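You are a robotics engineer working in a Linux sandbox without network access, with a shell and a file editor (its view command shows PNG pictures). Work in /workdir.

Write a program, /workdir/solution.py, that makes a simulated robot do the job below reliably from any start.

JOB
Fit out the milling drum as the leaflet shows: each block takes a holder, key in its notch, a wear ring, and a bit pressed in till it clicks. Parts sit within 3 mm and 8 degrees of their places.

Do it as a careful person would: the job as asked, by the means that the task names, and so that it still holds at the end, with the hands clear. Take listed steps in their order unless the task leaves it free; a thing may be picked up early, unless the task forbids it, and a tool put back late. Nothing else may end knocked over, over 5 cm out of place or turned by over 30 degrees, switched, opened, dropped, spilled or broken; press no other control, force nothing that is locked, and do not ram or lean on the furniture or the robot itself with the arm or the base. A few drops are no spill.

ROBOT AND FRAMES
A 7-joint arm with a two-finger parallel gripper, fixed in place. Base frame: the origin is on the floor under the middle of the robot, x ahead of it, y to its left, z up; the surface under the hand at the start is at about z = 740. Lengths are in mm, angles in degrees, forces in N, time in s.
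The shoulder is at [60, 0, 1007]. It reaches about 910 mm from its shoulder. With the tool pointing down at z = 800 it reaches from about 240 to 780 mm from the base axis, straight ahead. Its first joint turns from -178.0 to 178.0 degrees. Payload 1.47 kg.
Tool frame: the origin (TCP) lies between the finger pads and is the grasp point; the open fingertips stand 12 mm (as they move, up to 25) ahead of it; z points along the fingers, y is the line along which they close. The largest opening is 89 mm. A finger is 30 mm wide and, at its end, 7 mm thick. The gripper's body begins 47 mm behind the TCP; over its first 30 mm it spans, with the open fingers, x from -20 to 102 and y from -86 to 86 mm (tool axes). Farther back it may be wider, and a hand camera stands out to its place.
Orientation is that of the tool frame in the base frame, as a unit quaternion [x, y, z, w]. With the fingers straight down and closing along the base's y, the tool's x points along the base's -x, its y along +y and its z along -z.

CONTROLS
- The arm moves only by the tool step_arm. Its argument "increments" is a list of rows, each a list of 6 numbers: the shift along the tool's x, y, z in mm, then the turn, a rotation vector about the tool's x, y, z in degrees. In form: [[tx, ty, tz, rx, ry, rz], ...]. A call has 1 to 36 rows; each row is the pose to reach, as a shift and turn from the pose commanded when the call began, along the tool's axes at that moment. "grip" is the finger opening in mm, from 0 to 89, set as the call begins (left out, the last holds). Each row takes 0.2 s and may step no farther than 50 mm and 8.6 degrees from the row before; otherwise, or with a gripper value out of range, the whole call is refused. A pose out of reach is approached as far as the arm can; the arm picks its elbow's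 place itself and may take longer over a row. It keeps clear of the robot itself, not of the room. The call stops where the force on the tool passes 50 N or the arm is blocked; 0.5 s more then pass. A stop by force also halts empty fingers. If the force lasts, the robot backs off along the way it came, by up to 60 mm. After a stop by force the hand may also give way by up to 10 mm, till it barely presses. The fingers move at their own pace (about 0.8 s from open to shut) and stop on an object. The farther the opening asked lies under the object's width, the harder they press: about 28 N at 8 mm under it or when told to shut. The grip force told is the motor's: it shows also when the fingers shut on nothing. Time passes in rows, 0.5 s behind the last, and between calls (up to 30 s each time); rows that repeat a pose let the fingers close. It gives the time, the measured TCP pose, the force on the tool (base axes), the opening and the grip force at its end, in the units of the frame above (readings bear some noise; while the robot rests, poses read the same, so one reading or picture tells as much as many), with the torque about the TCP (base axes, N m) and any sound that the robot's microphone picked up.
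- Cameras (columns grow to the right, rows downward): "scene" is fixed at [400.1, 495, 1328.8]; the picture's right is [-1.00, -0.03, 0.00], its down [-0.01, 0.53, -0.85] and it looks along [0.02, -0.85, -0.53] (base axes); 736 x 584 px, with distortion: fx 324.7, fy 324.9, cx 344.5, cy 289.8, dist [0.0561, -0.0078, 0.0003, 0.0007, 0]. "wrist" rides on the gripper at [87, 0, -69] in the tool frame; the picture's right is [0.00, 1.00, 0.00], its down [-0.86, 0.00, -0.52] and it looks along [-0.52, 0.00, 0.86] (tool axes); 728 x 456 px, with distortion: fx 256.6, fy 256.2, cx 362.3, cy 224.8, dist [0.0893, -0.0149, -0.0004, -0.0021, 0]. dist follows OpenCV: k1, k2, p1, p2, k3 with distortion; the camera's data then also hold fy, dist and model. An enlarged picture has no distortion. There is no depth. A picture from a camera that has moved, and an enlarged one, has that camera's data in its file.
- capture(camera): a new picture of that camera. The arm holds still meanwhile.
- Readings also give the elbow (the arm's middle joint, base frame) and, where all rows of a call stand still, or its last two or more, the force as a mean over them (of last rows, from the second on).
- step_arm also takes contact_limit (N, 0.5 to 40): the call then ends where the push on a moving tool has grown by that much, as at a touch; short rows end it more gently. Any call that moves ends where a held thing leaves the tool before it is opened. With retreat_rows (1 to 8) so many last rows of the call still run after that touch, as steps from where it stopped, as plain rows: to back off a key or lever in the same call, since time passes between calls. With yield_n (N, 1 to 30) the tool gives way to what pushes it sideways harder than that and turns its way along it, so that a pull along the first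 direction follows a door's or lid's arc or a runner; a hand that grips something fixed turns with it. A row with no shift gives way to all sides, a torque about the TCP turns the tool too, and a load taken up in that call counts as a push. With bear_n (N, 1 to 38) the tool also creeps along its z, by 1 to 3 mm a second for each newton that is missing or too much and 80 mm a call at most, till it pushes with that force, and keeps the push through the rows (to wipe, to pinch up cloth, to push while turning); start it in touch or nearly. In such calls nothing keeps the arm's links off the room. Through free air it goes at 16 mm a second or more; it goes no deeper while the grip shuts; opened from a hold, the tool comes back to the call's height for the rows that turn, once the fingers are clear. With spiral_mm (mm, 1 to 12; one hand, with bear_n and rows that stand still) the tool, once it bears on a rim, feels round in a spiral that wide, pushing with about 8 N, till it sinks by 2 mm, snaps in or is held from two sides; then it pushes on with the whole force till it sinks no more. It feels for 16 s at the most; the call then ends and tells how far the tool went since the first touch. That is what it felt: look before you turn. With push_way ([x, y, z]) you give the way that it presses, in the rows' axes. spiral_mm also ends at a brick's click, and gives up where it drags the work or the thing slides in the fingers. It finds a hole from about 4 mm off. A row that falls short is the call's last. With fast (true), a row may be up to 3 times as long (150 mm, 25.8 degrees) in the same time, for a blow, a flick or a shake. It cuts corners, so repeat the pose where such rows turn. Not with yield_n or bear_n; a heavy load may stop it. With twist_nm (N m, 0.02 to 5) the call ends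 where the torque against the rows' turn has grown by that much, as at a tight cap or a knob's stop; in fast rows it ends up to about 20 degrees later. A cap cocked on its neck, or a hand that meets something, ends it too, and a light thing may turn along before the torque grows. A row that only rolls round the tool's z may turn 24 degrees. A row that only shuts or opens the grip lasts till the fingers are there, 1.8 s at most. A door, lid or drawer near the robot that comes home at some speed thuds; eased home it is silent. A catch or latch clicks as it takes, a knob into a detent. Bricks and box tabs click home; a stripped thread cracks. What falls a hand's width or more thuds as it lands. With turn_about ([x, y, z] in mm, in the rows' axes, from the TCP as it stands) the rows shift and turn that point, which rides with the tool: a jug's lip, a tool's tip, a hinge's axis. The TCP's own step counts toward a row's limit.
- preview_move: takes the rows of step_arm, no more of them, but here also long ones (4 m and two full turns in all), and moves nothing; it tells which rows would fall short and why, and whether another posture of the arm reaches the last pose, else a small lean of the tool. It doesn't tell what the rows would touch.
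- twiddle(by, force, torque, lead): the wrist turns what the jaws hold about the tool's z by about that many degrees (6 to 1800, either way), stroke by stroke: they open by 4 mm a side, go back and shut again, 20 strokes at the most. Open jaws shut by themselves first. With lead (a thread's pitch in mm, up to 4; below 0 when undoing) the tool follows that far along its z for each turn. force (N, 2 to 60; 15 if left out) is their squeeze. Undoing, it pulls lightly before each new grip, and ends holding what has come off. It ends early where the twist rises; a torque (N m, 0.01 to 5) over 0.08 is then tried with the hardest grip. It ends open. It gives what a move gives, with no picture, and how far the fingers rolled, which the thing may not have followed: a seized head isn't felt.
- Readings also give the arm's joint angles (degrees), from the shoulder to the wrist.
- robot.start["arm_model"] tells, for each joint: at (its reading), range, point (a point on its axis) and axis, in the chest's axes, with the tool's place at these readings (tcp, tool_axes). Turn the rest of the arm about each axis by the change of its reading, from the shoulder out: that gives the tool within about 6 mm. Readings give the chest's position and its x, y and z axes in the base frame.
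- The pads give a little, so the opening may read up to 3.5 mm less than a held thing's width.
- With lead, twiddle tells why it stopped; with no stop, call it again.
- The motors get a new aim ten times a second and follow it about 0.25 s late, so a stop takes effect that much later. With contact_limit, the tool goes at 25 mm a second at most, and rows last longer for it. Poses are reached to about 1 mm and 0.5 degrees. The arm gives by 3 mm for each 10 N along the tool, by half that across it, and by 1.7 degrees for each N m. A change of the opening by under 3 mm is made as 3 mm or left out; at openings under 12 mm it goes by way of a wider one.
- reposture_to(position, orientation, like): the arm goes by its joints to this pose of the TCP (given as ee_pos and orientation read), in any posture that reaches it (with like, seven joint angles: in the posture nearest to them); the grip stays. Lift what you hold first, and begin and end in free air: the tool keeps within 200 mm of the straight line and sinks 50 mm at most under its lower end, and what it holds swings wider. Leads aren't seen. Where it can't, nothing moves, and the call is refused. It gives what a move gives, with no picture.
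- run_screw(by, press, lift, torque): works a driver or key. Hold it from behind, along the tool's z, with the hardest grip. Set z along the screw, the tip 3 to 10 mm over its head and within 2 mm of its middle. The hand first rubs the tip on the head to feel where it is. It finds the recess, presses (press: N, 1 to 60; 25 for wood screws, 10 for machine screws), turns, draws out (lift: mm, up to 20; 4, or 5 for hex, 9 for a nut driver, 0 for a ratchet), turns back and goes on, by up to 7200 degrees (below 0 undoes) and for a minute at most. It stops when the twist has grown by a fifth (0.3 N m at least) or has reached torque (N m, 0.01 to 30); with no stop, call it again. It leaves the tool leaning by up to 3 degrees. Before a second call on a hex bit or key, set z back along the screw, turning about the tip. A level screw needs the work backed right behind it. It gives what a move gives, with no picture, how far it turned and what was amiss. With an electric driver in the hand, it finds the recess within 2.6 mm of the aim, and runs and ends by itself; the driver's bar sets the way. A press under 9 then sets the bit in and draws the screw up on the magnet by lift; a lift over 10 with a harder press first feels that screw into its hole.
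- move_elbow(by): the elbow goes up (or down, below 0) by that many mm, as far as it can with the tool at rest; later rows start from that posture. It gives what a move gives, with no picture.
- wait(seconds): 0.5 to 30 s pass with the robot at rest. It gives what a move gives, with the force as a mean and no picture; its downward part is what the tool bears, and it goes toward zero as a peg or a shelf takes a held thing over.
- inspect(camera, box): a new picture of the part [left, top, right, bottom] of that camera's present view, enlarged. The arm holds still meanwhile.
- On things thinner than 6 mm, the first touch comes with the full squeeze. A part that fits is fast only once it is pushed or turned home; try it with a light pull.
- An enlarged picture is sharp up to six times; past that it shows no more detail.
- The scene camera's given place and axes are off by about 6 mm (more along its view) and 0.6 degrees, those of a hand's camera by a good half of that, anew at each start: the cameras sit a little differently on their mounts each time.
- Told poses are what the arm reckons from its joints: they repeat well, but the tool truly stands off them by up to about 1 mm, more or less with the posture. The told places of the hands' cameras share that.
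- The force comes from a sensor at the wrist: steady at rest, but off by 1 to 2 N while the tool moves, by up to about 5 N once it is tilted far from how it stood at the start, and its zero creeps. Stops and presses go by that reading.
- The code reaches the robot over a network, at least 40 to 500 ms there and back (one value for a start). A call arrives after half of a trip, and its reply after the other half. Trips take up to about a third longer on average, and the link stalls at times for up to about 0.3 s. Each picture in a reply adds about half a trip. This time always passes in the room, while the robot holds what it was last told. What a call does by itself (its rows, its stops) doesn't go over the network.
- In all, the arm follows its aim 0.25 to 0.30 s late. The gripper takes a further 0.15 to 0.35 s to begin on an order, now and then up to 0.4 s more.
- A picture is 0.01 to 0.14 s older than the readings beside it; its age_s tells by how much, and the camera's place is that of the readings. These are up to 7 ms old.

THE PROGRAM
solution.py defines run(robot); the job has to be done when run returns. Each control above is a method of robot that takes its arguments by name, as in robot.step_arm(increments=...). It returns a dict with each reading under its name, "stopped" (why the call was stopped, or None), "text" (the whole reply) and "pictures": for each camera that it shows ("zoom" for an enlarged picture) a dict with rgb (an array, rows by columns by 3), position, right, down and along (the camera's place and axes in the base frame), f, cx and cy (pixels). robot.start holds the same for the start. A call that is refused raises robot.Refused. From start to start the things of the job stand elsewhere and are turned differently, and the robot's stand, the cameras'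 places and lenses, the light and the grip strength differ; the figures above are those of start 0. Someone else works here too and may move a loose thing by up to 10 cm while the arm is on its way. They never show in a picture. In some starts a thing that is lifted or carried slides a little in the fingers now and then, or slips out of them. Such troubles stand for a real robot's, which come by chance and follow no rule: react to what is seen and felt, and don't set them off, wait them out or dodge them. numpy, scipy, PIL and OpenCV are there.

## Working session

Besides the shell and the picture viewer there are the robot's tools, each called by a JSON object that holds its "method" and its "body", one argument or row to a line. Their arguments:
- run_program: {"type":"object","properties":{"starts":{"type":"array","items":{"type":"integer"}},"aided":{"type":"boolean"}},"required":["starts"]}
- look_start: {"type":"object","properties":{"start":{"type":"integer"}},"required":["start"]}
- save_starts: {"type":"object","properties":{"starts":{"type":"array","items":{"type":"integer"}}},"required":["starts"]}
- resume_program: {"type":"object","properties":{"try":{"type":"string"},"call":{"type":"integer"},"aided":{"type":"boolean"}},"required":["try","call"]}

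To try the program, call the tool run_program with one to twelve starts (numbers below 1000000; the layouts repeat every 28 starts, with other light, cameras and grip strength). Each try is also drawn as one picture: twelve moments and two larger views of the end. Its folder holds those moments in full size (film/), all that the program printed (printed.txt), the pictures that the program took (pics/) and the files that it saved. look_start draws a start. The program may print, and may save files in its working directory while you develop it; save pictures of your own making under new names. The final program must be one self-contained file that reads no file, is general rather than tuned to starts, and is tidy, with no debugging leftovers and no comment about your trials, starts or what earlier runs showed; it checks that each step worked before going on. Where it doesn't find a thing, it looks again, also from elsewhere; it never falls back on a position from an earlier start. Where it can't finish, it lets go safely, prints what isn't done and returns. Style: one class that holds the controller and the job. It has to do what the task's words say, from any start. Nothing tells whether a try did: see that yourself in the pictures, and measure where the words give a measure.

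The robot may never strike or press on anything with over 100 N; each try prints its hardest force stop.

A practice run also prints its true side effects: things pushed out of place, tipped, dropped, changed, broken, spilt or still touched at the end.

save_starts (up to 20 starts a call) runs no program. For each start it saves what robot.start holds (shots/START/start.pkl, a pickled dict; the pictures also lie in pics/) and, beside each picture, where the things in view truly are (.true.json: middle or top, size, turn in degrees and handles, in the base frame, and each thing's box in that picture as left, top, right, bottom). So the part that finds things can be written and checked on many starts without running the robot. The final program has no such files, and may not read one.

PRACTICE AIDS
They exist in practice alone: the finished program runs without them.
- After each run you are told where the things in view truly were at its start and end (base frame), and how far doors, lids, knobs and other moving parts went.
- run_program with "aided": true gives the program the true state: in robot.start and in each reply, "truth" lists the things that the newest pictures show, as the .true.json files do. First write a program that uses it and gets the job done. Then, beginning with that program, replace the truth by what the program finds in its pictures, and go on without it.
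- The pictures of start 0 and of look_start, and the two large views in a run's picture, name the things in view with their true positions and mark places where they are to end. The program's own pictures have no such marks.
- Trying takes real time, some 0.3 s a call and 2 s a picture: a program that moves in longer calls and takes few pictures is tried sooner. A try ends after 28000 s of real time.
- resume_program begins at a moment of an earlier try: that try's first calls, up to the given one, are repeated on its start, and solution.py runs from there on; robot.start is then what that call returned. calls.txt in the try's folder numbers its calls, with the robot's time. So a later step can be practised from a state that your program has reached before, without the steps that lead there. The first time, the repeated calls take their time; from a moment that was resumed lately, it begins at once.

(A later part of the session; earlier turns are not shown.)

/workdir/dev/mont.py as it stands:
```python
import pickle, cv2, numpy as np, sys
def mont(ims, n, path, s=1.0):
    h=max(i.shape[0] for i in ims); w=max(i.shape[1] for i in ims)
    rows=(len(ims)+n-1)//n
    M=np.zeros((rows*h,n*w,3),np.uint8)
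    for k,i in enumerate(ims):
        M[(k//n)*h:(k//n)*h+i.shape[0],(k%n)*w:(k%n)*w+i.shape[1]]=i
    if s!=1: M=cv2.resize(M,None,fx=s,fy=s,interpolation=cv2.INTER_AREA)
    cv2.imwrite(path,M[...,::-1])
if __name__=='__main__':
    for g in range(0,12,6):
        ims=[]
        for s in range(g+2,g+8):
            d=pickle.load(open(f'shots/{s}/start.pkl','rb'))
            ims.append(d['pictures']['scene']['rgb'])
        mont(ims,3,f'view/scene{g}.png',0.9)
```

{"method": "run_program", "body": {
  "starts": [68,911,915,74,75,76,77,78,79,80,81,82]
}}

```text
start 68: the program ran to its end; ended at 1149 s after 661 calls; force stops 0; side effects: none; picture: runs/035_start68/film.png
truly, at the start (base frame, mm): bit holder middle [339.0, 122.0, 781.0], turned -166.0 degrees; wear ring middle [296.0, 22.0, 745.0], turned -178.0 degrees; bit holder middle [491.0, 508.0, 765.0], turned -23.0 degrees; wear ring middle [317.0, -201.0, 745.0], turned 65.0 degrees; bit holder middle [286.0, -29.0, 760.0], turned -99.0 degrees; wear ring middle [403.0, -373.0, 745.0], turned 166.0 degrees; bit holder middle [335.0, 389.0, 781.0], turned 162.0 degrees; wear ring middle [391.0, -266.0, 745.0], turned -172.0 degrees; cutter bit middle [753.0, -50.0, 759.0], turned 43.0 degrees; cutter bit middle [744.0, -133.0, 759.0], turned 50.0 degrees; cutter bit middle [402.0, -381.0, 768.0], turned -167.0 degrees; cutter bit middle [669.0, -369.0, 759.0], turned -50.0 degrees
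truly, at the end (base frame, mm): bit holder middle [551.0, -120.0, 853.0], turned -91.0 degrees; wear ring middle [462.0, 40.0, 911.0], turned -115.0 degrees; bit holder middle [479.0, 40.0, 874.0], turned -90.0 degrees; wear ring middle [502.0, -40.0, 903.0], turned 53.0 degrees; bit holder middle [443.0, 120.0, 879.0], turned -90.0 degrees; wear ring middle [421.0, 120.0, 914.0], turned -153.0 degrees; bit holder middle [516.0, -40.0, 865.0], turned -90.0 degrees; wear ring middle [542.0, -120.0, 892.0], turned -141.0 degrees; cutter bit middle [458.0, 40.0, 919.0], turned 39.0 degrees; cutter bit middle [499.0, -40.0, 913.0], turned 20.0 degrees; cutter bit middle [540.0, -120.0, 902.0], turned -111.0 degrees; cutter bit middle [416.0, 120.0, 922.0], turned 15.0 degrees; bit block middle [668.0, -252.0, 760.0], turned -80.0 degrees
Setback: the holder isn't where it was.
Setback: the block doesn't look as it should.
Setback: the block doesn't look as it should.
The drum is fitted out.

start 911: the program ran to its end; ended at 1077 s after 608 calls; force stops 0; side effects: none; picture: runs/035_start911/film.png
truly, at the start (base frame, mm): bit holder middle [387.0, 105.0, 781.0], turned 109.0 degrees; wear ring middle [480.0, -349.0, 745.0], turned -104.0 degrees; bit holder middle [467.0, 201.0, 761.0], turned -169.0 degrees; wear ring middle [407.0, -24.0, 745.0], turned 138.0 degrees; bit holder middle [613.0, 201.0, 781.0], turned -96.0 degrees; wear ring middle [516.0, -583.0, 745.0], turned -29.0 degrees; bit holder middle [581.0, 275.0, 781.0], turned -120.0 degrees; wear ring middle [635.0, -493.0, 745.0], turned 55.0 degrees; cutter bit middle [745.0, -77.0, 759.0], turned -132.0 degrees; cutter bit middle [345.0, -465.0, 759.0], turned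 173.0 degrees; cutter bit middle [572.0, -531.0, 759.0], turned -154.0 degrees; cutter bit middle [386.0, -218.0, 759.0], turned -36.0 degrees
truly, at the end (base frame, mm): bit holder middle [601.0, -171.0, 853.0], turned -89.0 degrees; wear ring middle [592.0, -170.0, 892.0], turned -60.0 degrees; bit holder middle [493.0, 70.0, 879.0], turned -91.0 degrees; wear ring middle [471.0, 70.0, 914.0], turned 8.0 degrees; bit holder middle [565.0, -90.0, 865.0], turned -90.0 degrees; wear ring middle [552.0, -90.0, 903.0], turned -25.0 degrees; bit holder middle [529.0, -10.0, 874.0], turned -90.0 degrees; wear ring middle [512.0, -10.0, 911.0], turned -56.0 degrees; cutter bit middle [590.0, -170.0, 902.0], turned -86.0 degrees; cutter bit middle [549.0, -90.0, 914.0], turned 31.0 degrees; cutter bit middle [508.0, -10.0, 920.0], turned -7.0 degrees; cutter bit middle [466.0, 70.0, 922.0], turned -8.0 degrees; leaflet middle [865.0, 21.0, 873.0], turned -76.0 degrees; bit block middle [590.0, -385.0, 760.0], turned -90.0 degrees
Setback: the ring slipped out of the fingers.
Setback: the ring slipped out of the fingers.
Setback: the block doesn't look as it should.
The drum is fitted out.

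start 915: the program ran to its end; ended at 907 s after 511 calls; force stops 0; side effects: none; picture: runs/035_start915/film.png
truly, at the start (base frame, mm): bit holder middle [241.0, 658.0, 781.0], turned -120.0 degrees; wear ring middle [389.0, 132.0, 745.0], turned 74.0 degrees; bit holder middle [360.0, 582.0, 781.0], turned -172.0 degrees; wear ring middle [855.0, 177.0, 745.0], turned -121.0 degrees; bit holder middle [180.0, 379.0, 781.0], turned -42.0 degrees; wear ring middle [815.0, 352.0, 745.0], turned 172.0 degrees; bit holder middle [95.0, 401.0, 760.0], turned -32.0 degrees; wear ring middle [580.0, 76.0, 745.0], turned 140.0 degrees; cutter bit middle [494.0, 98.0, 759.0], turned 32.0 degrees; cutter bit middle [627.0, -27.0, 759.0], turned -36.0 degrees; cutter bit middle [424.0, 102.0, 759.0], turned 8.0 degrees; cutter bit middle [816.0, 360.0, 768.0], turned -20.0 degrees
truly, at the end (base frame, mm): bit holder middle [346.0, 403.0, 874.0], turned -44.0 degrees; wear ring middle [503.0, 333.0, 892.0], turned 163.0 degrees; bit holder middle [510.0, 340.0, 853.0], turned -44.0 degrees; wear ring middle [334.0, 391.0, 911.0], turned 5.0 degrees; bit holder middle [428.0, 372.0, 865.0], turned -45.0 degrees; wear ring middle [248.0, 418.0, 914.0], turned -26.0 degrees; bit holder middle [263.0, 433.0, 879.0], turned -45.0 degrees; wear ring middle [419.0, 362.0, 903.0], turned 155.0 degrees; cutter bit middle [331.0, 387.0, 920.0], turned 49.0 degrees; cutter bit middle [417.0, 360.0, 913.0], turned 95.0 degrees; cutter bit middle [245.0, 415.0, 922.0], turned 52.0 degrees; cutter bit middle [502.0, 332.0, 902.0], turned -121.0 degrees; leaflet middle [568.0, 689.0, 873.0], turned -36.0 degrees; bit block middle [654.0, 180.0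, 760.0], turned -45.0 degrees
The drum is fitted out.

start 74: the program ran to its end; ended at 1442 s after 745 calls; force stops 0; side effects: none; picture: runs/035_start74/film.png
truly, at the start (base frame, mm): bit holder middle [394.0, 348.0, 791.0], turned -42.0 degrees; wear ring middle [340.0, -146.0, 745.0], turned -127.0 degrees; bit holder middle [539.0, 373.0, 783.0], turned -121.0 degrees; wear ring middle [354.0, -287.0, 745.0], turned -148.0 degrees; bit holder middle [279.0, 534.0, 781.0], turned -86.0 degrees; wear ring middle [333.0, 61.0, 745.0], turned 108.0 degrees; bit holder middle [592.0, 417.0, 781.0], turned -177.0 degrees; wear ring middle [482.0, -147.0, 745.0], turned 62.0 degrees; cutter bit middle [335.0, -146.0, 763.0], turned 102.0 degrees; cutter bit middle [456.0, -175.0, 759.0], turned 44.0 degrees; cutter bit middle [293.0, -83.0, 759.0], turned -176.0 degrees; cutter bit middle [539.0, -106.0, 759.0], turned 67.0 degrees; bit block middle [571.0, -239.0, 760.0], turned -115.0 degrees
truly, at the end (base frame, mm): bit holder middle [551.0, 30.0, 853.0], turned -91.0 degrees; wear ring middle [422.0, 270.0, 914.0], turned -97.0 degrees; bit holder middle [443.0, 270.0, 879.0], turned -89.0 degrees; wear ring middle [502.0, 110.0, 904.0], turned -177.0 degrees; bit holder middle [480.0, 190.0, 874.0], turned -91.0 degrees; wear ring middle [462.0, 190.0, 911.0], turned 136.0 degrees; bit holder middle [516.0, 110.0, 865.0], turned -89.0 degrees; wear ring middle [541.0, 30.0, 892.0], turned 49.0 degrees; cutter bit middle [499.0, 110.0, 913.0], turned 13.0 degrees; cutter bit middle [458.0, 190.0, 919.0], turned 16.0 degrees; cutter bit middle [417.0, 270.0, 923.0], turned -48.0 degrees; cutter bit middle [539.0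, 29.0, 902.0], turned -32.0 degrees; leaflet middle [802.0, 155.0, 873.0], turned -109.0 degrees
Setback: the holder slipped out of the fingers.
Setback: the arm didn't get where it was sent (out of reach).
Setback: the holder isn't where it was.
Setback: the holder isn't where it was.
Setback: the block doesn't look as it should.
The drum is fitted out.

start 75: the program ran to its end; ended at 1039 s after 546 calls; force stops 0; side effects: none; picture: runs/035_start75/film.png
truly, at the start (base frame, mm): bit holder middle [241.0, 658.0, 781.0], turned -120.0 degrees; wear ring middle [389.0, 132.0, 745.0], turned 74.0 degrees; bit holder middle [360.0, 582.0, 781.0], turned -172.0 degrees; wear ring middle [855.0, 177.0, 745.0], turned -121.0 degrees; bit holder middle [180.0, 379.0, 781.0], turned -42.0 degrees; wear ring middle [815.0, 352.0, 745.0], turned 172.0 degrees; bit holder middle [95.0, 401.0, 760.0], turned -32.0 degrees; wear ring middle [580.0, 76.0, 745.0], turned 140.0 degrees; cutter bit middle [494.0, 98.0, 759.0], turned 32.0 degrees; cutter bit middle [627.0, -27.0, 759.0], turned -36.0 degrees; cutter bit middle [424.0, 102.0, 759.0], turned 8.0 degrees; cutter bit middle [816.0, 360.0, 768.0], turned -20.0 degrees; holder block middle [152.0, 577.0, 758.0], turned -45.0 degrees
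truly, at the end (base frame, mm): bit holder middle [263.0, 433.0, 879.0], turned -44.0 degrees; wear ring middle [504.0, 334.0, 892.0], turned 135.0 degrees; bit holder middle [510.0, 340.0, 853.0], turned -44.0 degrees; wear ring middle [334.0, 391.0, 911.0], turned 7.0 degrees; bit holder middle [428.0, 372.0, 865.0], turned -45.0 degrees; wear ring middle [249.0, 418.0, 914.0], turned -26.0 degrees; bit holder middle [346.0, 403.0, 874.0], turned -44.0 degrees; wear ring middle [419.0, 362.0, 903.0], turned -176.0 degrees; cutter bit middle [331.0, 388.0, 920.0], turned 48.0 degrees; cutter bit middle [417.0, 360.0, 913.0], turned 80.0 degrees; cutter bit middle [245.0, 415.0, 922.0], turned 35.0 degrees; cutter bit middle [502.0, 332.0, 902.0], turned -116.0 degrees; leaflet middle [568.0, 689.0, 873.0], turned -36.0 degrees; bit block middle [654.0, 180.0, 760.0], turned -45.0 degrees
Setback: the holder isn't where it was.
The drum is fitted out.

start 76: the program ran to its end; ended at 1014 s after 657 calls; force stops 0; side effects: none; picture: runs/035_start76/film.png
truly, at the start (base frame, mm): bit holder middle [349.0, 164.0, 781.0], turned -23.0 degrees; wear ring middle [323.0, -54.0, 745.0], turned -33.0 degrees; bit holder middle [476.0, 244.0, 791.0], turned 60.0 degrees; wear ring middle [490.0, -453.0, 745.0], turned 109.0 degrees; bit holder middle [628.0, 207.0, 781.0], turned -99.0 degrees; wear ring middle [381.0, -261.0, 745.0], turned -169.0 degrees; bit holder middle [622.0, 285.0, 781.0], turned 131.0 degrees; wear ring middle [395.0, -180.0, 745.0], turned 114.0 degrees; cutter bit middle [596.0, -315.0, 788.0], turned -164.0 degrees; cutter bit middle [437.0, -354.0, 759.0], turned -95.0 degrees; cutter bit middle [435.0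, -173.0, 760.0], turned -88.0 degrees; cutter bit middle [703.0, -231.0, 789.0], turned 65.0 degrees
truly, at the end (base frame, mm): bit holder middle [443.0, 170.0, 879.0], turned -89.0 degrees; wear ring middle [462.0, 90.0, 911.0], turned 88.0 degrees; bit holder middle [479.0, 90.0, 874.0], turned -90.0 degrees; wear ring middle [502.0, 10.0, 903.0], turned -127.0 degrees; bit holder middle [550.0, -70.0, 852.0], turned -90.0 degrees; wear ring middle [541.0, -70.0, 892.0], turned 100.0 degrees; bit holder middle [516.0, 10.0, 865.0], turned -91.0 degrees; wear ring middle [421.0, 170.0, 914.0], turned -80.0 degrees; cutter bit middle [458.0, 90.0, 919.0], turned 143.0 degrees; cutter bit middle [499.0, 10.0, 913.0], turned -150.0 degrees; cutter bit middle [416.0, 170.0, 922.0], turned 5.0 degrees; cutter bit middle [539.0, -70.0, 902.0], turned 59.0 degrees; bit block middle [614.0, -227.0, 760.0], turned -71.0 degrees; leaflet middle [855.0, 67.0, 873.0], turned -102.0 degrees
Setback: the holder isn't where it was.
Setback: the ring slipped out of the fingers.
Setback: the bit isn't where it was.
Setback: the block doesn't look as it should.
Setback: the bit slipped out of the fingers.
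The drum is fitted out.

start 77: the program ran to its end; ended at 1095 s after 687 calls; force stops 0; side effects: none; picture: runs/035_start77/film.png
truly, at the start (base frame, mm): bit holder middle [597.0, 426.0, 781.0], turned 14.0 degrees; wear ring middle [331.0, -275.0, 745.0], turned 66.0 degrees; bit holder middle [628.0, 261.0, 781.0], turned -153.0 degrees; wear ring middle [374.0, -177.0, 745.0], turned 93.0 degrees; bit holder middle [283.0, 225.0, 781.0], turned -170.0 degrees; wear ring middle [412.0, -366.0, 745.0], turned 48.0 degrees; bit holder middle [493.0, 559.0, 781.0], turned -96.0 degrees; wear ring middle [332.0, -72.0, 745.0], turned -159.0 degrees; cutter bit middle [359.0, 22.0, 759.0], turned 83.0 degrees; cutter bit middle [643.0, -239.0, 759.0], turned 15.0 degrees; cutter bit middle [310.0, -166.0, 759.0], turned -79.0 degrees; cutter bit middle [298.0, -114.0, 759.0], turned 102.0 degrees; bit block middle [541.0, -196.0, 760.0], turned -112.0 degrees
truly, at the end (base frame, mm): bit holder middle [516.0, 60.0, 865.0], turned -89.0 degrees; wear ring middle [502.0, 60.0, 903.0], turned 125.0 degrees; bit holder middle [443.0, 220.0, 879.0], turned -90.0 degrees; wear ring middle [541.0, -20.0, 892.0], turned 122.0 degrees; bit holder middle [551.0, -20.0, 852.0], turned -88.0 degrees; wear ring middle [462.0, 140.0, 911.0], turned 137.0 degrees; bit holder middle [479.0, 140.0, 874.0], turned -90.0 degrees; wear ring middle [422.0, 220.0, 914.0], turned -72.0 degrees; cutter bit middle [417.0, 220.0, 922.0], turned 28.0 degrees; cutter bit middle [539.0, -21.0, 903.0], turned -100.0 degrees; cutter bit middle [499.0, 60.0, 914.0], turned 115.0 degrees; cutter bit middle [458.0, 140.0, 920.0], turned -67.0 degrees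; bit block middle [541.0, -196.0, 760.0], turned -112.0 degrees; leaflet middle [862.0, 145.0, 873.0], turned -89.0 degrees
Setback: the holder slipped out of the fingers.
Setback: the block doesn't look as it should.
Setback: the block doesn't look as it should.
Setback: the block doesn't look as it should.
The drum is fitted out.

start 78: the program ran to its end; ended at 966 s after 568 calls; force stops 0; side effects: none; picture: runs/035_start78/film.png
truly, at the start (base frame, mm): bit holder middle [125.0, 496.0, 781.0], turned 123.0 degrees; wear ring middle [519.0, 20.0, 745.0], turned -157.0 degrees; bit holder middle [228.0, 483.0, 781.0], turned 172.0 degrees; wear ring middle [630.0, 378.0, 745.0], turned 142.0 degrees; bit holder middle [227.0, 279.0, 781.0], turned 89.0 degrees; wear ring middle [350.0, 184.0, 745.0], turned -168.0 degrees; bit holder middle [209.0, 685.0, 781.0], turned 23.0 degrees; wear ring middle [778.0, -24.0, 745.0], turned 132.0 degrees; cutter bit middle [490.0, -9.0, 759.0], turned -172.0 degrees; cutter bit middle [611.0, -85.0, 759.0], turned 136.0 degrees; cutter bit middle [533.0, 144.0, 759.0], turned -77.0 degrees; cutter bit middle [784.0, 211.0, 759.0], turned -49.0 degrees
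truly, at the end (base frame, mm): bit holder middle [381.0, 367.0, 874.0], turned -45.0 degrees; wear ring middle [369.0, 355.0, 911.0], turned -126.0 degrees; bit holder middle [464.0, 336.0, 865.0], turned -44.0 degrees; wear ring middle [538.0, 298.0, 892.0], turned 126.0 degrees; bit holder middle [545.0, 304.0, 853.0], turned -43.0 degrees; wear ring middle [454.0, 327.0, 903.0], turned -170.0 degrees; bit holder middle [299.0, 398.0, 879.0], turned -44.0 degrees; wear ring middle [284.0, 383.0, 914.0], turned 89.0 degrees; cutter bit middle [537.0, 297.0, 902.0], turned 0.0 degrees; cutter bit middle [452.0, 325.0, 913.0], turned 85.0 degrees; cutter bit middle [280.0, 379.0, 922.0], turned 67.0 degrees; cutter bit middle [367.0, 352.0, 920.0], turned 56.0 degrees; leaflet middle [692.0, 561.0, 873.0], turned -43.0 degrees; bit block middle [665.0, 132.0, 760.0], turned -36.0 degrees
Setback: the block doesn't look as it should.
Setback: the block doesn't look as it should.
The drum is fitted out.

start 79: the program ran to its end; ended at 898 s after 543 calls; force stops 0; side effects: none; picture: runs/035_start79/film.png
truly, at the start (base frame, mm): bit holder middle [474.0, 317.0, 781.0], turned -81.0 degrees; wear ring middle [486.0, -345.0, 745.0], turned -145.0 degrees; bit holder middle [409.0, 237.0, 781.0], turned 142.0 degrees; wear ring middle [432.0, 8.0, 745.0], turned 162.0 degrees; bit holder middle [422.0, 118.0, 781.0], turned -167.0 degrees; wear ring middle [428.0, -87.0, 745.0], turned 155.0 degrees; bit holder middle [431.0, 508.0, 781.0], turned -79.0 degrees; wear ring middle [771.0, -279.0, 745.0], turned 57.0 degrees; cutter bit middle [546.0, -149.0, 759.0], turned -172.0 degrees; cutter bit middle [644.0, -293.0, 759.0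], turned -51.0 degrees; cutter bit middle [576.0, -276.0, 759.0], turned -56.0 degrees; cutter bit middle [419.0, -230.0, 759.0], turned 140.0 degrees; holder block middle [560.0, 435.0, 758.0], turned -90.0 degrees
truly, at the end (base frame, mm): bit holder middle [616.0, 60.0, 865.0], turned -90.0 degrees; wear ring middle [522.0, 220.0, 914.0], turned 42.0 degrees; bit holder middle [543.0, 220.0, 879.0], turned -90.0 degrees; wear ring middle [641.0, -20.0, 892.0], turned -107.0 degrees; bit holder middle [650.0, -20.0, 852.0], turned -90.0 degrees; wear ring middle [602.0, 60.0, 903.0], turned 139.0 degrees; bit holder middle [580.0, 140.0, 874.0], turned -90.0 degrees; wear ring middle [562.0, 140.0, 911.0], turned -166.0 degrees; cutter bit middle [517.0, 220.0, 922.0], turned -40.0 degrees; cutter bit middle [558.0, 139.0, 920.0], turned -40.0 degrees; cutter bit middle [599.0, 60.0, 913.0], turned -84.0 degrees; cutter bit middle [639.0, -21.0, 901.0], turned -81.0 degrees; leaflet middle [855.0, 54.0, 873.0], turned -97.0 degrees; bit block middle [634.0, -180.0, 760.0], turned -92.0 degrees
Setback: the holder isn't where it was.
The drum is fitted out.

start 80: the program ran to its end; ended at 2999 s after 1694 calls; force stops 0; side effects: none; picture: runs/035_start80/film.png
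truly, at the start (base frame, mm): bit holder middle [71.0, 429.0, 781.0], turned 167.0 degrees; wear ring middle [290.0, 237.0, 745.0], turned 11.0 degrees; bit holder middle [168.0, 629.0, 781.0], turned 139.0 degrees; wear ring middle [634.0, 178.0, 745.0], turned -120.0 degrees; bit holder middle [194.0, 340.0, 781.0], turned -152.0 degrees; wear ring middle [510.0, 12.0, 745.0], turned -176.0 degrees; bit holder middle [158.0, 753.0, 781.0], turned 114.0 degrees; wear ring middle [470.0, 162.0, 745.0], turned -150.0 degrees; cutter bit middle [697.0, 206.0, 759.0], turned -113.0 degrees; cutter bit middle [467.0, 163.0, 764.0], turned -107.0 degrees; cutter bit middle [572.0, 152.0, 759.0], turned -86.0 degrees; cutter bit middle [626.0, 373.0, 759.0], turned -26.0 degrees; holder block middle [53.0, 668.0, 758.0], turned -45.0 degrees
truly, at the end (base frame, mm): bit holder middle [275.0, 473.0, 874.0], turned -45.0 degrees; wear ring middle [348.0, 433.0, 903.0], turned 66.0 degrees; bit holder middle [357.0, 442.0, 865.0], turned -45.0 degrees; wear ring middle [178.0, 489.0, 914.0], turned 11.0 degrees; bit holder middle [439.0, 411.0, 853.0], turned -45.0 degrees; wear ring middle [263.0, 461.0, 911.0], turned 153.0 degrees; bit holder middle [193.0, 504.0, 879.0], turned -45.0 degrees; wear ring middle [472.0, 161.0, 745.0], turned -150.0 degrees; cutter bit middle [346.0, 431.0, 912.0], turned -51.0 degrees; cutter bit middle [444.0, 187.0, 759.0], turned 124.0 degrees; cutter bit middle [174.0, 485.0, 922.0], turned 54.0 degrees; cutter bit middle [260.0, 458.0, 920.0], turned 16.0 degrees; leaflet middle [487.0, 658.0, 873.0], turned -59.0 degrees; bit block middle [559.0, 260.0, 760.0], turned -59.0 degrees
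Setback: the holder doesn't sit right.
Setback: the holder doesn't sit right.
Setback: the holder doesn't sit right.
Setback: the fingers didn't get a true hold of the ring.
Setback: the ring isn't where it was.
Setback: found no way to take a ring.
Setback: found no way to take a ring.
Setback: found no way to take a ring.
Setback: the ring doesn't sit right.
Setback: the holder doesn't sit right.
Setback: the holder doesn't sit right.
Setback: the holder doesn't sit right.
Setback: found no way to take a ring.
Setback: the ring doesn't sit right.
Setback: the ring doesn't sit right.
Setback: the ring doesn't sit right.
Setback: the ring doesn't sit right.
Setback: the ring doesn't sit right.
Setback: the ring doesn't sit right.
Setback: the ring doesn't sit right.
Setback: the block doesn't look as it should.
Setback: the ring doesn't sit right.
Setback: the bit isn't where it was.
Setback: the bit doesn't sit right.
Setback: the bit doesn't sit right.
Setback: the bit doesn't sit right.
Setback: the bit doesn't sit right.
Setback: the bit doesn't sit right.
Setback: the bit doesn't sit right.
Not done: the ring of block 1, the bit of block 1.

start 81: the program ran to its end; ended at 1086 s after 537 calls; force stops 0; side effects: none; picture: runs/035_start81/film.png
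truly, at the start (base frame, mm): bit holder middle [393.0, 208.0, 781.0], turned 27.0 degrees; wear ring middle [359.0, -375.0, 745.0], turned -72.0 degrees; bit holder middle [534.0, 321.0, 781.0], turned 139.0 degrees; wear ring middle [476.0, -234.0, 745.0], turned 115.0 degrees; bit holder middle [617.0, 484.0, 781.0], turned 58.0 degrees; wear ring middle [523.0, -403.0, 745.0], turned -55.0 degrees; bit holder middle [373.0, 464.0, 781.0], turned -33.0 degrees; wear ring middle [385.0, -245.0, 745.0], turned -149.0 degrees; cutter bit middle [344.0, -99.0, 759.0], turned 44.0 degrees; cutter bit middle [725.0, -312.0, 759.0], turned -164.0 degrees; cutter bit middle [645.0, -191.0, 759.0], turned 17.0 degrees; cutter bit middle [463.0, -295.0, 759.0], turned -74.0 degrees; holder block middle [433.0, 351.0, 758.0], turned -98.0 degrees
truly, at the end (base frame, mm): bit holder middle [601.0, -70.0, 853.0], turned -90.0 degrees; wear ring middle [512.0, 90.0, 911.0], turned 6.0 degrees; bit holder middle [566.0, 10.0, 865.0], turned -90.0 degrees; wear ring middle [591.0, -71.0, 892.0], turned -125.0 degrees; bit holder middle [529.0, 90.0, 874.0], turned -90.0 degrees; wear ring middle [472.0, 170.0, 914.0], turned 41.0 degrees; bit holder middle [493.0, 170.0, 879.0], turned -90.0 degrees; wear ring middle [552.0, 10.0, 903.0], turned -103.0 degrees; cutter bit middle [508.0, 90.0, 920.0], turned 12.0 degrees; cutter bit middle [590.0, -71.0, 902.0], turned -86.0 degrees; cutter bit middle [467.0, 170.0, 923.0], turned -37.0 degrees; cutter bit middle [549.0, 10.0, 913.0], turned 35.0 degrees; leaflet middle [870.0, 150.0, 873.0], turned -88.0 degrees; bit block middle [590.0, -285.0, 760.0], turned -90.0 degrees
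Setback: the bit isn't where it was.
Setback: the bit isn't where it was.
The drum is fitted out.

start 82: the program ran to its end; ended at 941 s after 536 calls; force stops 0; side effects: none; picture: runs/035_start82/film.png
truly, at the start (base frame, mm): bit holder middle [145.0, 638.0, 781.0], turned -109.0 degrees; wear ring middle [663.0, 54.0, 745.0], turned -36.0 degrees; bit holder middle [257.0, 425.0, 781.0], turned 149.0 degrees; wear ring middle [492.0, 163.0, 745.0], turned 8.0 degrees; bit holder middle [136.0, 476.0, 781.0], turned 118.0 degrees; wear ring middle [836.0, 20.0, 745.0], turned 75.0 degrees; bit holder middle [81.0, 554.0, 781.0], turned -123.0 degrees; wear ring middle [636.0, 174.0, 745.0], turned -7.0 degrees; cutter bit middle [738.0, -10.0, 759.0], turned 100.0 degrees; cutter bit middle [684.0, 190.0, 759.0], turned -44.0 degrees; cutter bit middle [572.0, -18.0, 759.0], turned 168.0 degrees; cutter bit middle [654.0, 414.0, 759.0], turned -78.0 degrees; holder block middle [230.0, 562.0, 758.0], turned -45.0 degrees
truly, at the end (base frame, mm): bit holder middle [452.0, 367.0, 874.0], turned -44.0 degrees; wear ring middle [525.0, 327.0, 903.0], turned 5.0 degrees; bit holder middle [616.0, 304.0, 853.0], turned -45.0 degrees; wear ring middle [610.0, 298.0, 892.0], turned -126.0 degrees; bit holder middle [534.0, 336.0, 865.0], turned -43.0 degrees; wear ring middle [440.0, 355.0, 911.0], turned 29.0 degrees; bit holder middle [370.0, 398.0, 879.0], turned -45.0 degrees; wear ring middle [355.0, 383.0, 914.0], turned 103.0 degrees; cutter bit middle [523.0, 325.0, 913.0], turned 92.0 degrees; cutter bit middle [609.0, 297.0, 902.0], turned -34.0 degrees; cutter bit middle [437.0, 352.0, 920.0], turned 79.0 degrees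; cutter bit middle [351.0, 379.0, 922.0], turned 135.0 degrees; bit block middle [760.0, 145.0, 760.0], turned -45.0 degrees; leaflet middle [711.0, 611.0, 873.0], turned -52.0 degrees
The drum is fitted out.
```

```bash
cd /workdir/dev; python3 s.py 035 80 | head -150
```

```text
# 035_start80
   ( 45 [45 v20] plan fit holder at [196. 338. 741.] tilt 0 cost 0.8 pitch 0 w44 goal [450. 422. 815.] 1.0 )
[58 v22] seat 0.82 [1.6 0.1 0.2][0. 0. -0.] 55
   ( 80 [80 v27] plan fit holder at [167. 627. 740.] tilt 0 cost 0.7 pitch 15 w44 goal [372. 456. 829.] 0.9 )
[92 v29] seat 0.82 [1.1 -0.6 0.2][-0. 0. 0.] 65
   ( 105 [105 v34] plan fit holder at [71. 426. 741.] tilt 0 cost 0.8 pitch 0 w44 goal [292. 489. 840.] 0.9 )
[118 v36] seat 0.83 [-0.4 -0.9 0.1][0. 0. 0.] 57
[135 v40] refit holder 0.62 [-4.4 0.7 -1.1][0.7 2.4 -0. ]
   ( 139 [139 v41] plan fit holder at [155. 752. 741.] tilt 1 cost 0.9 pitch 30 w44 goal [212. 521. 848.] 0.8 )
[152 v43] seat 0.86 [-0.5 -1.2 -0. ][-0. 0. 0.] 63
[176 v48] check holder 1 0.76 [2.6 0.4 -0. ] 0.18
[176 v48] !!! the holder doesn't sit right
[191 v52] refit holder 0.40 [0. -0. -0.][0. -0. -0.]
   ( 191 [191 v52] plan fit holder at [371. 454. 828.] tilt 22 cost 0.7 pitch 15 w44 goal [372. 456. 829.] 0.9 )
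[202 v54] in hand 0.67 [-1.6 0.6 -6.4][-0.5 2.1 0. ]
[204 v55] seat 0.87 [0.8 -0.3 0.2][-0. 0. 0.] 69
[206 v55] in [-0.9 0.2 8.9][-0.1 -0.1 -0.3] [-0.3, 0.1, -3.6]
[207 v55] on [-0.4 0.2 8.8][-0. -0. -0.] [0.0, 0.7, -4.9]
[209 v55] notch 3 8.93
[211 v55] notch -3 8.35
[213 v55] notch 6 9.58
[215 v55] notch -6 0.14
[238 v60] check holder 1 0.74 [2.7 0.4 -0.1] 0.29
[238 v60] !!! the holder doesn't sit right
[253 v64] refit holder 0.41 [-0. -0. -0.][0. -0. -0.]
   ( 253 [253 v64] plan fit holder at [370. 454. 828.] tilt 21 cost 0.7 pitch 15 w44 goal [372. 456. 829.] 0.9 )
[264 v66] in hand 0.64 [-1.7 0.2 -8. ][-0.2 6. -0. ]
[266 v67] in hand 0.72 [1. -0. -0.9][-0.4 -3.5 0. ]
[266 v67] seat 0.86 [1.1 -0.4 0.4][-0. 0. 0.] 72
[268 v67] in [-0.6 0.3 9.2][-0.1 0. -0. ] [-0.4, 0.7, -5.7]
[269 v67] on [-0.6 0.4 9.2][-0. 0.1 -0. ] [-0.2, 0.7, -5.1]
[271 v67] notch 3 9.25
[273 v67] notch -3 8.38
[275 v67] notch 6 9.83
[277 v67] notch -6 0.23
[300 v72] check holder 1 0.74 [2.6 0.3 0.2] 0.27
[300 v72] !!! the holder doesn't sit right
[316 v76] refit holder 0.41 [-0. -0. -0.][0. -0. -0.]
   ( 316 [316 v76] plan fit holder at [371. 454. 828.] tilt 22 cost 0.7 pitch 15 w44 goal [372. 456. 829.] 0.9 )
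[327 v78] in hand 0.63 [-0.3 -0.8 -7.8][-0.6 4.2 -0. ]
[329 v79] seat 0.87 [0.9 -0.6 0.3][-0. 0. 0.] 71
[331 v79] in [-1.6 -0.2 9.2][-0.1 0.3 -0.1] [-0.9, 1.8, -5.4]
[332 v79] on [-1.6 -0.2 9.2][-0.1 0.3 -0.1] [-0.4, 2.2, -5.2]
[334 v79] notch 3 9.78
[336 v79] notch -3 8.68
[338 v79] notch 6 10.32
[340 v79] notch -6 0.45
[363 v84] check holder 1 0.74 [2.5 0.4 0.1] 0.25
   ( 369 [369 v86] plan fit ring at [290. 236. 741.] tilt 1 cost 2.0 pitch 0 w44 goal [352. 435. 900.] 0.9 )
[378 v88] seat 0.65 [-0.3 -0.6 0. ][0. 0. -0.] 71
[380 v88] in [1.3 0.5 2.1][-0. 0. -0.1] [-0.2, 0.9, 0.4]
[381 v88] on [0.7 -0.1 1.8][0.1 -0.3 -0.1] [-3.9, -1.2, 7.6]
[393 v91] refit ring 0.78 [-3.3 -0.7 -0.5][-0.8 -1.1 0. ]
   ( 402 [402 v93] plan fit ring at [510. 11. 741.] tilt 1 cost 0.6 pitch 0 w44 goal [267. 463. 908.] 0.9 )
[407 v94] grip 0.00 44.00 [0.0, 1.2, 0.1]
[409 v94] !!! the fingers didn't get a true hold of the ring
[415 v96] refit ring 0.02 [-0.3 1.3 -1.9][1.7 -3.7 -0. ]
[415 v96] second thoughts 0.47 [-5.3 -19.8 22.6][14.9 -45.2 52.4]
[415 v96] !!! the ring isn't where it was
   ( 431 [431 v102] plan fit ring at [450. 86. 741.] tilt 1 cost 0.6 pitch 0 w44 goal [267. 463. 908.] 0.9 )
[441 v104] in hand 0.78 [1. 0.3 -1.6][-0. -3.3 -0. ]
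[441 v104] seat 0.73 [0.8 -1.2 0.1][-0. 0. -0.] 68
[443 v104] in [-0.1 0.5 1.7][0.1 0. -0.3] [-0.5, 0.7, 0.4]
[444 v104] on [-0.2 0.5 1.6][0.3 0. -0.2] [-2.9, -5.2, 7.6]
   ( 456 [456 v107] plan fit ring at [634. 177. 741.] tilt 1 cost 1.4 pitch 8 w44 goal [182. 490. 911.] 0.8 )
[469 v109] seat 0.71 [0.1 -1.5 0.1][0. 0. -0.] 79
[471 v109] in [0.1 1.2 1.6][0.1 0.2 -0.3] [0.3, 0.6, 0.2]
[472 v109] on [0.5 1.7 -0.9][0.4 -0.2 0.3] [-4.0, -5.0, 2.1]
[482 v112] plan shift bit at [582. 394. 759.] tilt 89 cost 4.1 pitch 90 w38 goal [727. 5. 759.] 0.0
[499 v114] !!! found no way to take a ring
[530 v128] refit bit 0.33 [-0.8 -4.1 0.6][-4.7 1.3 0. ]
[530 v128] refit bit 0.26 [-1.9 -0.1 -0.1][-1.6 2. -0. ]
[530 v128] suspect [616.7 606.39 828.37] 0.86 [601.6 615.5 793.4][34.1 78.7 91.3]
[530 v128] !!! found no way to take a ring
[558 v142] suspect [633.94 583.97 828.37] 0.80 [618.7 567.6 829.7][30.5 79.8 87. ]
[558 v142] !!! found no way to take a ring
[586 v156] suspect [631.07 586.76 828.37] 0.69 [639. 594.4 855.6][27.9 72.9 90.5]
[602 v160] check ring 1 0.79 [2.7 1. -0.2] 0.75
[602 v160] !!! the ring doesn't sit right
[619 v164] check holder 1 0.82 [2.7 0.2 0. ] 0.60
[619 v164] !!! the holder doesn't sit right
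[636 v168] check holder 0 0.75 [2.3 1. -0.2] 0.22
[650 v172] key 11.47 30.00
   ( 650 [650 v172] plan fit holder at [370. 454. 828.] tilt 21 cost 1.5 pitch 15 w44 goal [372. 456. 829.] 0.9 )
[661 v174] in hand 0.56 [-1.9 -0.3 -11.8][-0.4 1.7 0. ]
[663 v175] in hand 0.55 [-0.4 0.6 -0.4][-0.3 2.5 0. ]
[663 v175] seat 0.86 [0.7 -0.5 0.3][-0. 0. 0.] 69
[665 v175] in [-0.5 0.4 9.6][0.1 -0. -0.1] [0.5, 0.4, -4.9]
[666 v175] on [-0.6 0.4 9.6][0.1 0.1 -0.1] [0.8, 0.8, -4.6]
[668 v175] notch 3 9.54
[670 v175] notch -3 8.90
[672 v175] notch 6 9.97
[674 v175] notch -6 0.57
[693 v180] check holder 1 0.81 [2.7 0.2 -0.2] 0.39
[693 v180] !!! the holder doesn't sit right
   ( 712 [712 v184] plan fit holder at [370. 454. 828.] tilt 22 cost 1.5 pitch 15 w44 goal [372. 456. 829.] 0.9 )
[723 v186] in hand 0.57 [-1. 0.8 -12.2][0. 3. -0.]
[725 v187] in hand 0.55 [-1.4 -0.7 2.1][-0.8 -1.3 0. ]
[725 v187] seat 0.86 [1.1 -0.3 0.3][-0. 0. 0.] 70
[727 v187] in [-1.2 0.1 10.3][-0. 0.3 -0. ] [1.6, 2.3, -5.7]
[728 v187] on [-1.2 0.1 10.2][0.1 -0. 0. ] [0.8, 1.5, -4.1]
[730 v187] notch 3 10.47
[732 v187] notch -3 9.49
[734 v187] notch 6 10.79
[736 v187] notch -6 0.90
[755 v192] check holder 1 0.82 [2.6 0.2 -0.1] 0.38
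[755 v192] !!! the holder doesn't sit right
   ( 774 [774 v196] plan fit holder at [371. 453. 828.] tilt 21 cost 1.5 pitch 15 w44 goal [372. 456. 829.] 0.9 )
[785 v198] in hand 0.54 [-0.1 0. -9.4][-0.4 8.4 0. ]
[789 v199] in hand 0.54 [-2.3 0.4 2.1][-0.2 -5.8 -0. ]
[791 v200] in hand 0.56 [-0.3 0.2 -0.1][-0.2 -0. -0. ]
[791 v200] seat 0.87 [0.8 -0.3 0.3][-0. 0. 0.] 70
[793 v200] in [-1.3 0.5 10.1][0. 0.3 0. ] [2.0, 1.2, -5.4]
[794 v200] on [-0.9 -0.3 9.4][0.1 -0.1 -0.1] [0.5, 1.4, -4.3]
[796 v200] notch 3 9.86
[798 v200] notch -3 10.05
[800 v200] notch 6 10.26
[802 v200] notch -6 0.46
[821 v205] check holder 1 0.82 [2.6 -0.1 -0.2] 0.13
[821 v205] check holder 0 0.76 [1.9 0.8 -0.3] 0.29
   ( 831 [831 v207] plan fit ring at [351. 433. 900.] tilt 23 cost 0.6 pitch 0 w44 goal [352. 435. 900.] 0.9 )
[841 v209] seat 0.73 [-0.4 -0.5 0. ][0. 0. -0.] 67
[843 v209] in [-0.5 0.4 3.2][-0.2 -0.2 0.3] [0.2, 1.2, 0.2]
[844 v209] spiral [1.3 0.2 -2.2][-0.3 -0.4 -0.7] None
[847 v210] !!! found no way to take a ring
[876 v224] suspect [633.94 583.97 828.37] 0.77 [639.2 591.3 861.2][31.6 73.8 93.1]
[892 v228] check ring 1 0.80 [2.8 0.6 -0.3] 0.45
[892 v228] !!! the ring doesn't sit right
[909 v232] check holder 1 0.82 [2.4 -0.2 -0.1] 0.48
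[909 v232] check holder 0 0.77 [2. 1. -0.4] 0.24
   ( 919 [919 v234] plan fit ring at [351. 434. 899.] tilt 23 cost 0.6 pitch 0 w44 goal [352. 435. 900.] 0.9 )
[929 v236] seat 0.70 [-0.2 -0.2 0. ][0. -0. -0.] 68
[931 v236] in [-2. -0.1 2.5][0.1 -0. 0.4] [-0.4, 1.5, 0.1]
[932 v236] spiral [2.5 -0.4 -3.1][-0.1 0.2 -0.4] None
[950 v241] check ring 1 0.80 [2.5 1. -0.1] 0.63
[950 v241] !!! the ring doesn't sit right
   ( 960 [960 v243] plan fit ring at [351. 433. 899.] tilt 22 cost 0.6 pitch 0 w44 goal [352. 435. 900.] 0.9 )
[970 v245] seat 0.71 [0. -0.4 0. ][0. 0. -0.] 70
[972 v245] in [-1.4 0.7 2.7][-0. 0. 0.] [-0.9, 1.5, 0.1]
[973 v245] spiral [-0.9 0.9 -2. ][-0.2 -0.6 0.7] None
[976 v246] refit ring 0.41 [-0.1 0.2 -0. ][0. 0. 0.]
[983 v248] check ring 1 0.84 [2.4 0.8 -0.4] 0.54
[1001 v252] check ring 1 0.79 [2.8 1.2 -0.3] 1.01
[1001 v252] !!! the ring doesn't sit right
   ( 1011 [1011 v254] plan fit ring at [351. 433. 899.] tilt 23 cost 0.6 pitch 0 w44 goal [352. 435. 900.] 0.9 )
[1021 v256] seat 0.72 [-0.1 -0.4 0. ][0. 0. -0.] 67
[1023 v256] in [-1.6 0.1 3.1][0. 0.2 -0.1] [-0.3, 1.5, 0.4]
[1024 v256] spiral [0.6 -0.2 -2.4][0.1 -0.5 0.9] None
[1042 v261] check ring 1 0.81 [2.8 0.5 -0.5] 0.46
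[1042 v261] !!! the ring doesn't sit right
```

```bash
cd /workdir/dev; ls ../runs/035_start80 | tr '\n' ' ' | cut -c1-1500; echo; head -30 ../runs/035_start80/log.txt | cut -c1-170; cat t23.py; cat vv.py
```

```text
calls.txt film film.png log.txt pics printed.txt show022.png show029.png show036.png show043.png show054.png show055.png show066.png show067.png show078.png show079.png show088.png show104.png show109.png show114.png show174.png show175.png show186.png show187.png show198.png show199.png show200.png show209.png show236.png show245.png show256.png show265.png show274.png show283.png show294.png show303.png show315.png show340.png show345.png show350.png solution.py v001.pkl v002.pkl v003.pkl v004.pkl v005.pkl v006.pkl v007.pkl v008.pkl v009.pkl v010.pkl v011.pkl v012.pkl v013.pkl v014.pkl v015.pkl v016.pkl v017.pkl v018.pkl v019.pkl v020.pkl v021.pkl v022.pkl v023.pkl v024.pkl v025.pkl v026.pkl v027.pkl v028.pkl v029.pkl v030.pkl v031.pkl v032.pkl v033.pkl v034.pkl v035.pkl v036.pkl v037.pkl v038.pkl v039.pkl v040.pkl v041.pkl v042.pkl v043.pkl v044.pkl v045.pkl v046.pkl v047.pkl v048.pkl v049.pkl v050.pkl v051.pkl v052.pkl v053.pkl v054.pkl v055.pkl v056.pkl v057.pkl v058.pkl v059.pkl v060.pkl v061.pkl v062.pkl v063.pkl v064.pkl v065.pkl v066.pkl v067.pkl v068.pkl v069.pkl v070.pkl v071.pkl v072.pkl v073.pkl v074.pkl v075.pkl v076.pkl v077.pkl v078.pkl v079.pkl v080.pkl v081.pkl v082.pkl v083.pkl v084.pkl v085.pkl v086.pkl v087.pkl v088.pkl v089.pkl v090.pkl v091.pkl v092.pkl v093.pkl v094.pkl v095.pkl v096.pkl v097.pkl v098.pkl v099.pkl v100.pkl v101.pkl v102.pkl v103.pkl v104.pkl v105.pkl v106.pkl v107.pkl v108.pkl v109.pkl v110.pkl v111.pkl v112.pkl v113.pkl v114.pkl v115.

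[35 v16] try bit 0.54 [697. 199. 760.]
[35 v16] try bit 0.49 [633. 370. 757.]
[35 v16] try bit 0.55 [569. 151. 760.]
[35 v16] try bit 0.52 [478. 161. 762.]
[35 v16] try holder 0.48 [167. 629. 790.]
[35 v16] try holder 0.65 [197. 337. 791.]
[35 v16] try holder 0.51 [157. 754. 792.]
[35 v16] try holder 0.54 [ 71. 425. 789.]
[35 v16] try ring 0.63 [637. 178. 745.]
[35 v16] try ring 0.67 [293. 237. 744.]
[35 v16] try ring 0.65 [513.  10. 745.]
[35 v16] found [0, 0, 0]
== state 35 holder 0 t=50
[43 v19] refit holder 0.68 [0.4 1.2 0.6][-0.1 -0.5 -0. ]
[45 v20] refit holder 0.78 [ 0.  0. -0.][-0.  0. -0.]
[45 v20] key 48.59 0.00
[45 v20] refit holder 0.73 [-0.2 -0.   0. ][-0.   0.2  1. ]
== state 45 holder 0 t=92
[45 v20] plan fit holder at [196. 338. 741.] tilt 0 cost 0.8 pitch 0 w44 goal [450. 422. 815.] 1.0
[50 v21] refit holder 0.72 [ 0.6 -0.  -0.1][-0.2  0.3 -0. ]
[51 v21] down [ 0.  -0.2 -0.5][-0.1 -0.3  0.1] None
[52 v21] grip 44.00 44.00 [-0.5, -0.3, 0.2]
[53 v21] lift 44.00 [0.2, -0.2, -6.3] None [-1. 60. 75.]
[58 v22] in hand 0.68 [ 0.1  0.5 -0.1][-0.2 -0.2  0. ]
[58 v22] seat 0.82 [1.6 0.1 0.2][ 0.  0. -0.] 55
[60 v22] in [0.4 0.2 0.6][ 0.  -0.   0.2] [-0.5, 0.0, -4.8]
[63 v23] refit holder 0.82 [ 0.2  0.4 -0.2][ 0. -0.  0.]
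== state 63 holder 1 t=129
[77 v26] refit holder 0.73 [-1.9 -1.3 -0.3][-1.  -0.3  0. ]
[80 v27] refit holder 0.72 [-0.  0.  0.][-0. -0. -0.]
from off import *
import dbg
def load(run,ks):
    n=int(run.split('start')[1]); J=DrumFitter(Fake(n)); f=lambda k:f'/workdir/runs/{run}/v{k:03d}.pkl'
    d=pickle.load(open(f(ks[-1]),'rb')); J.mount=d['mount']; J.drum=d['drum']; J.bench=J.drum[2,3]; J.things=d['things']; upgrade(J)
    J.note=lambda *a: print('  ',*map(dbg.fmt,a))
    return J,[loadview(J,f(k)) for k in ks]
def show(J):
    for t in J.things: print(t.kind,t.block,J.middle(t).round() if t.kind in PARTS else t.pose[:3,3].round(),round(angle(t.pose[:3,2],Z)))
if __name__=='__main__':
    J,vs=load('024_start6',range(278,288))
    J.forget(*J.loose(*SHAPES)); J.forget(J.fitted('ring',0),J.fitted('ring',3))
    old=J.try_part
    def tp(kind,starts,views):
        print(kind,apply(starts[0],Z*MIDDLE[kind]).round(),len(J.nearest_views(views,apply(starts[0],Z*MIDDLE[kind]))),end=''); return old(kind,starts,views)
    J.try_part=tp
    t=time.time(); J.find_things(vs); print(time.time()-t); show(J)
"""vv.py RUNDIR ncol scale n... : montage of recorded views"""
import sys,pickle,cv2,os
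sys.path.insert(0,'/workdir/dev')
from mont import mont
D=sys.argv[1]; D=D if D.startswith('/') else '/workdir/runs/'+D; ims=[]
for n in sys.argv[4:]:
    n=int(n); f=f'{D}/show{n:03d}.png'
    im=cv2.imread(f)[...,::-1].copy() if os.path.exists(f) else cv2.imdecode(pickle.load(open(f'{D}/v{n:03d}.pkl','rb'))['png'],1)
    s=float(sys.argv[3]); im=cv2.resize(im,None,fx=s,fy=s,interpolation=cv2.INTER_AREA); cv2.putText(im,str(n),(5,22),0,0.7,(255,0,255),2); ims.append(im)
mont(ims,int(sys.argv[2]),'/workdir/view/a.png')
```

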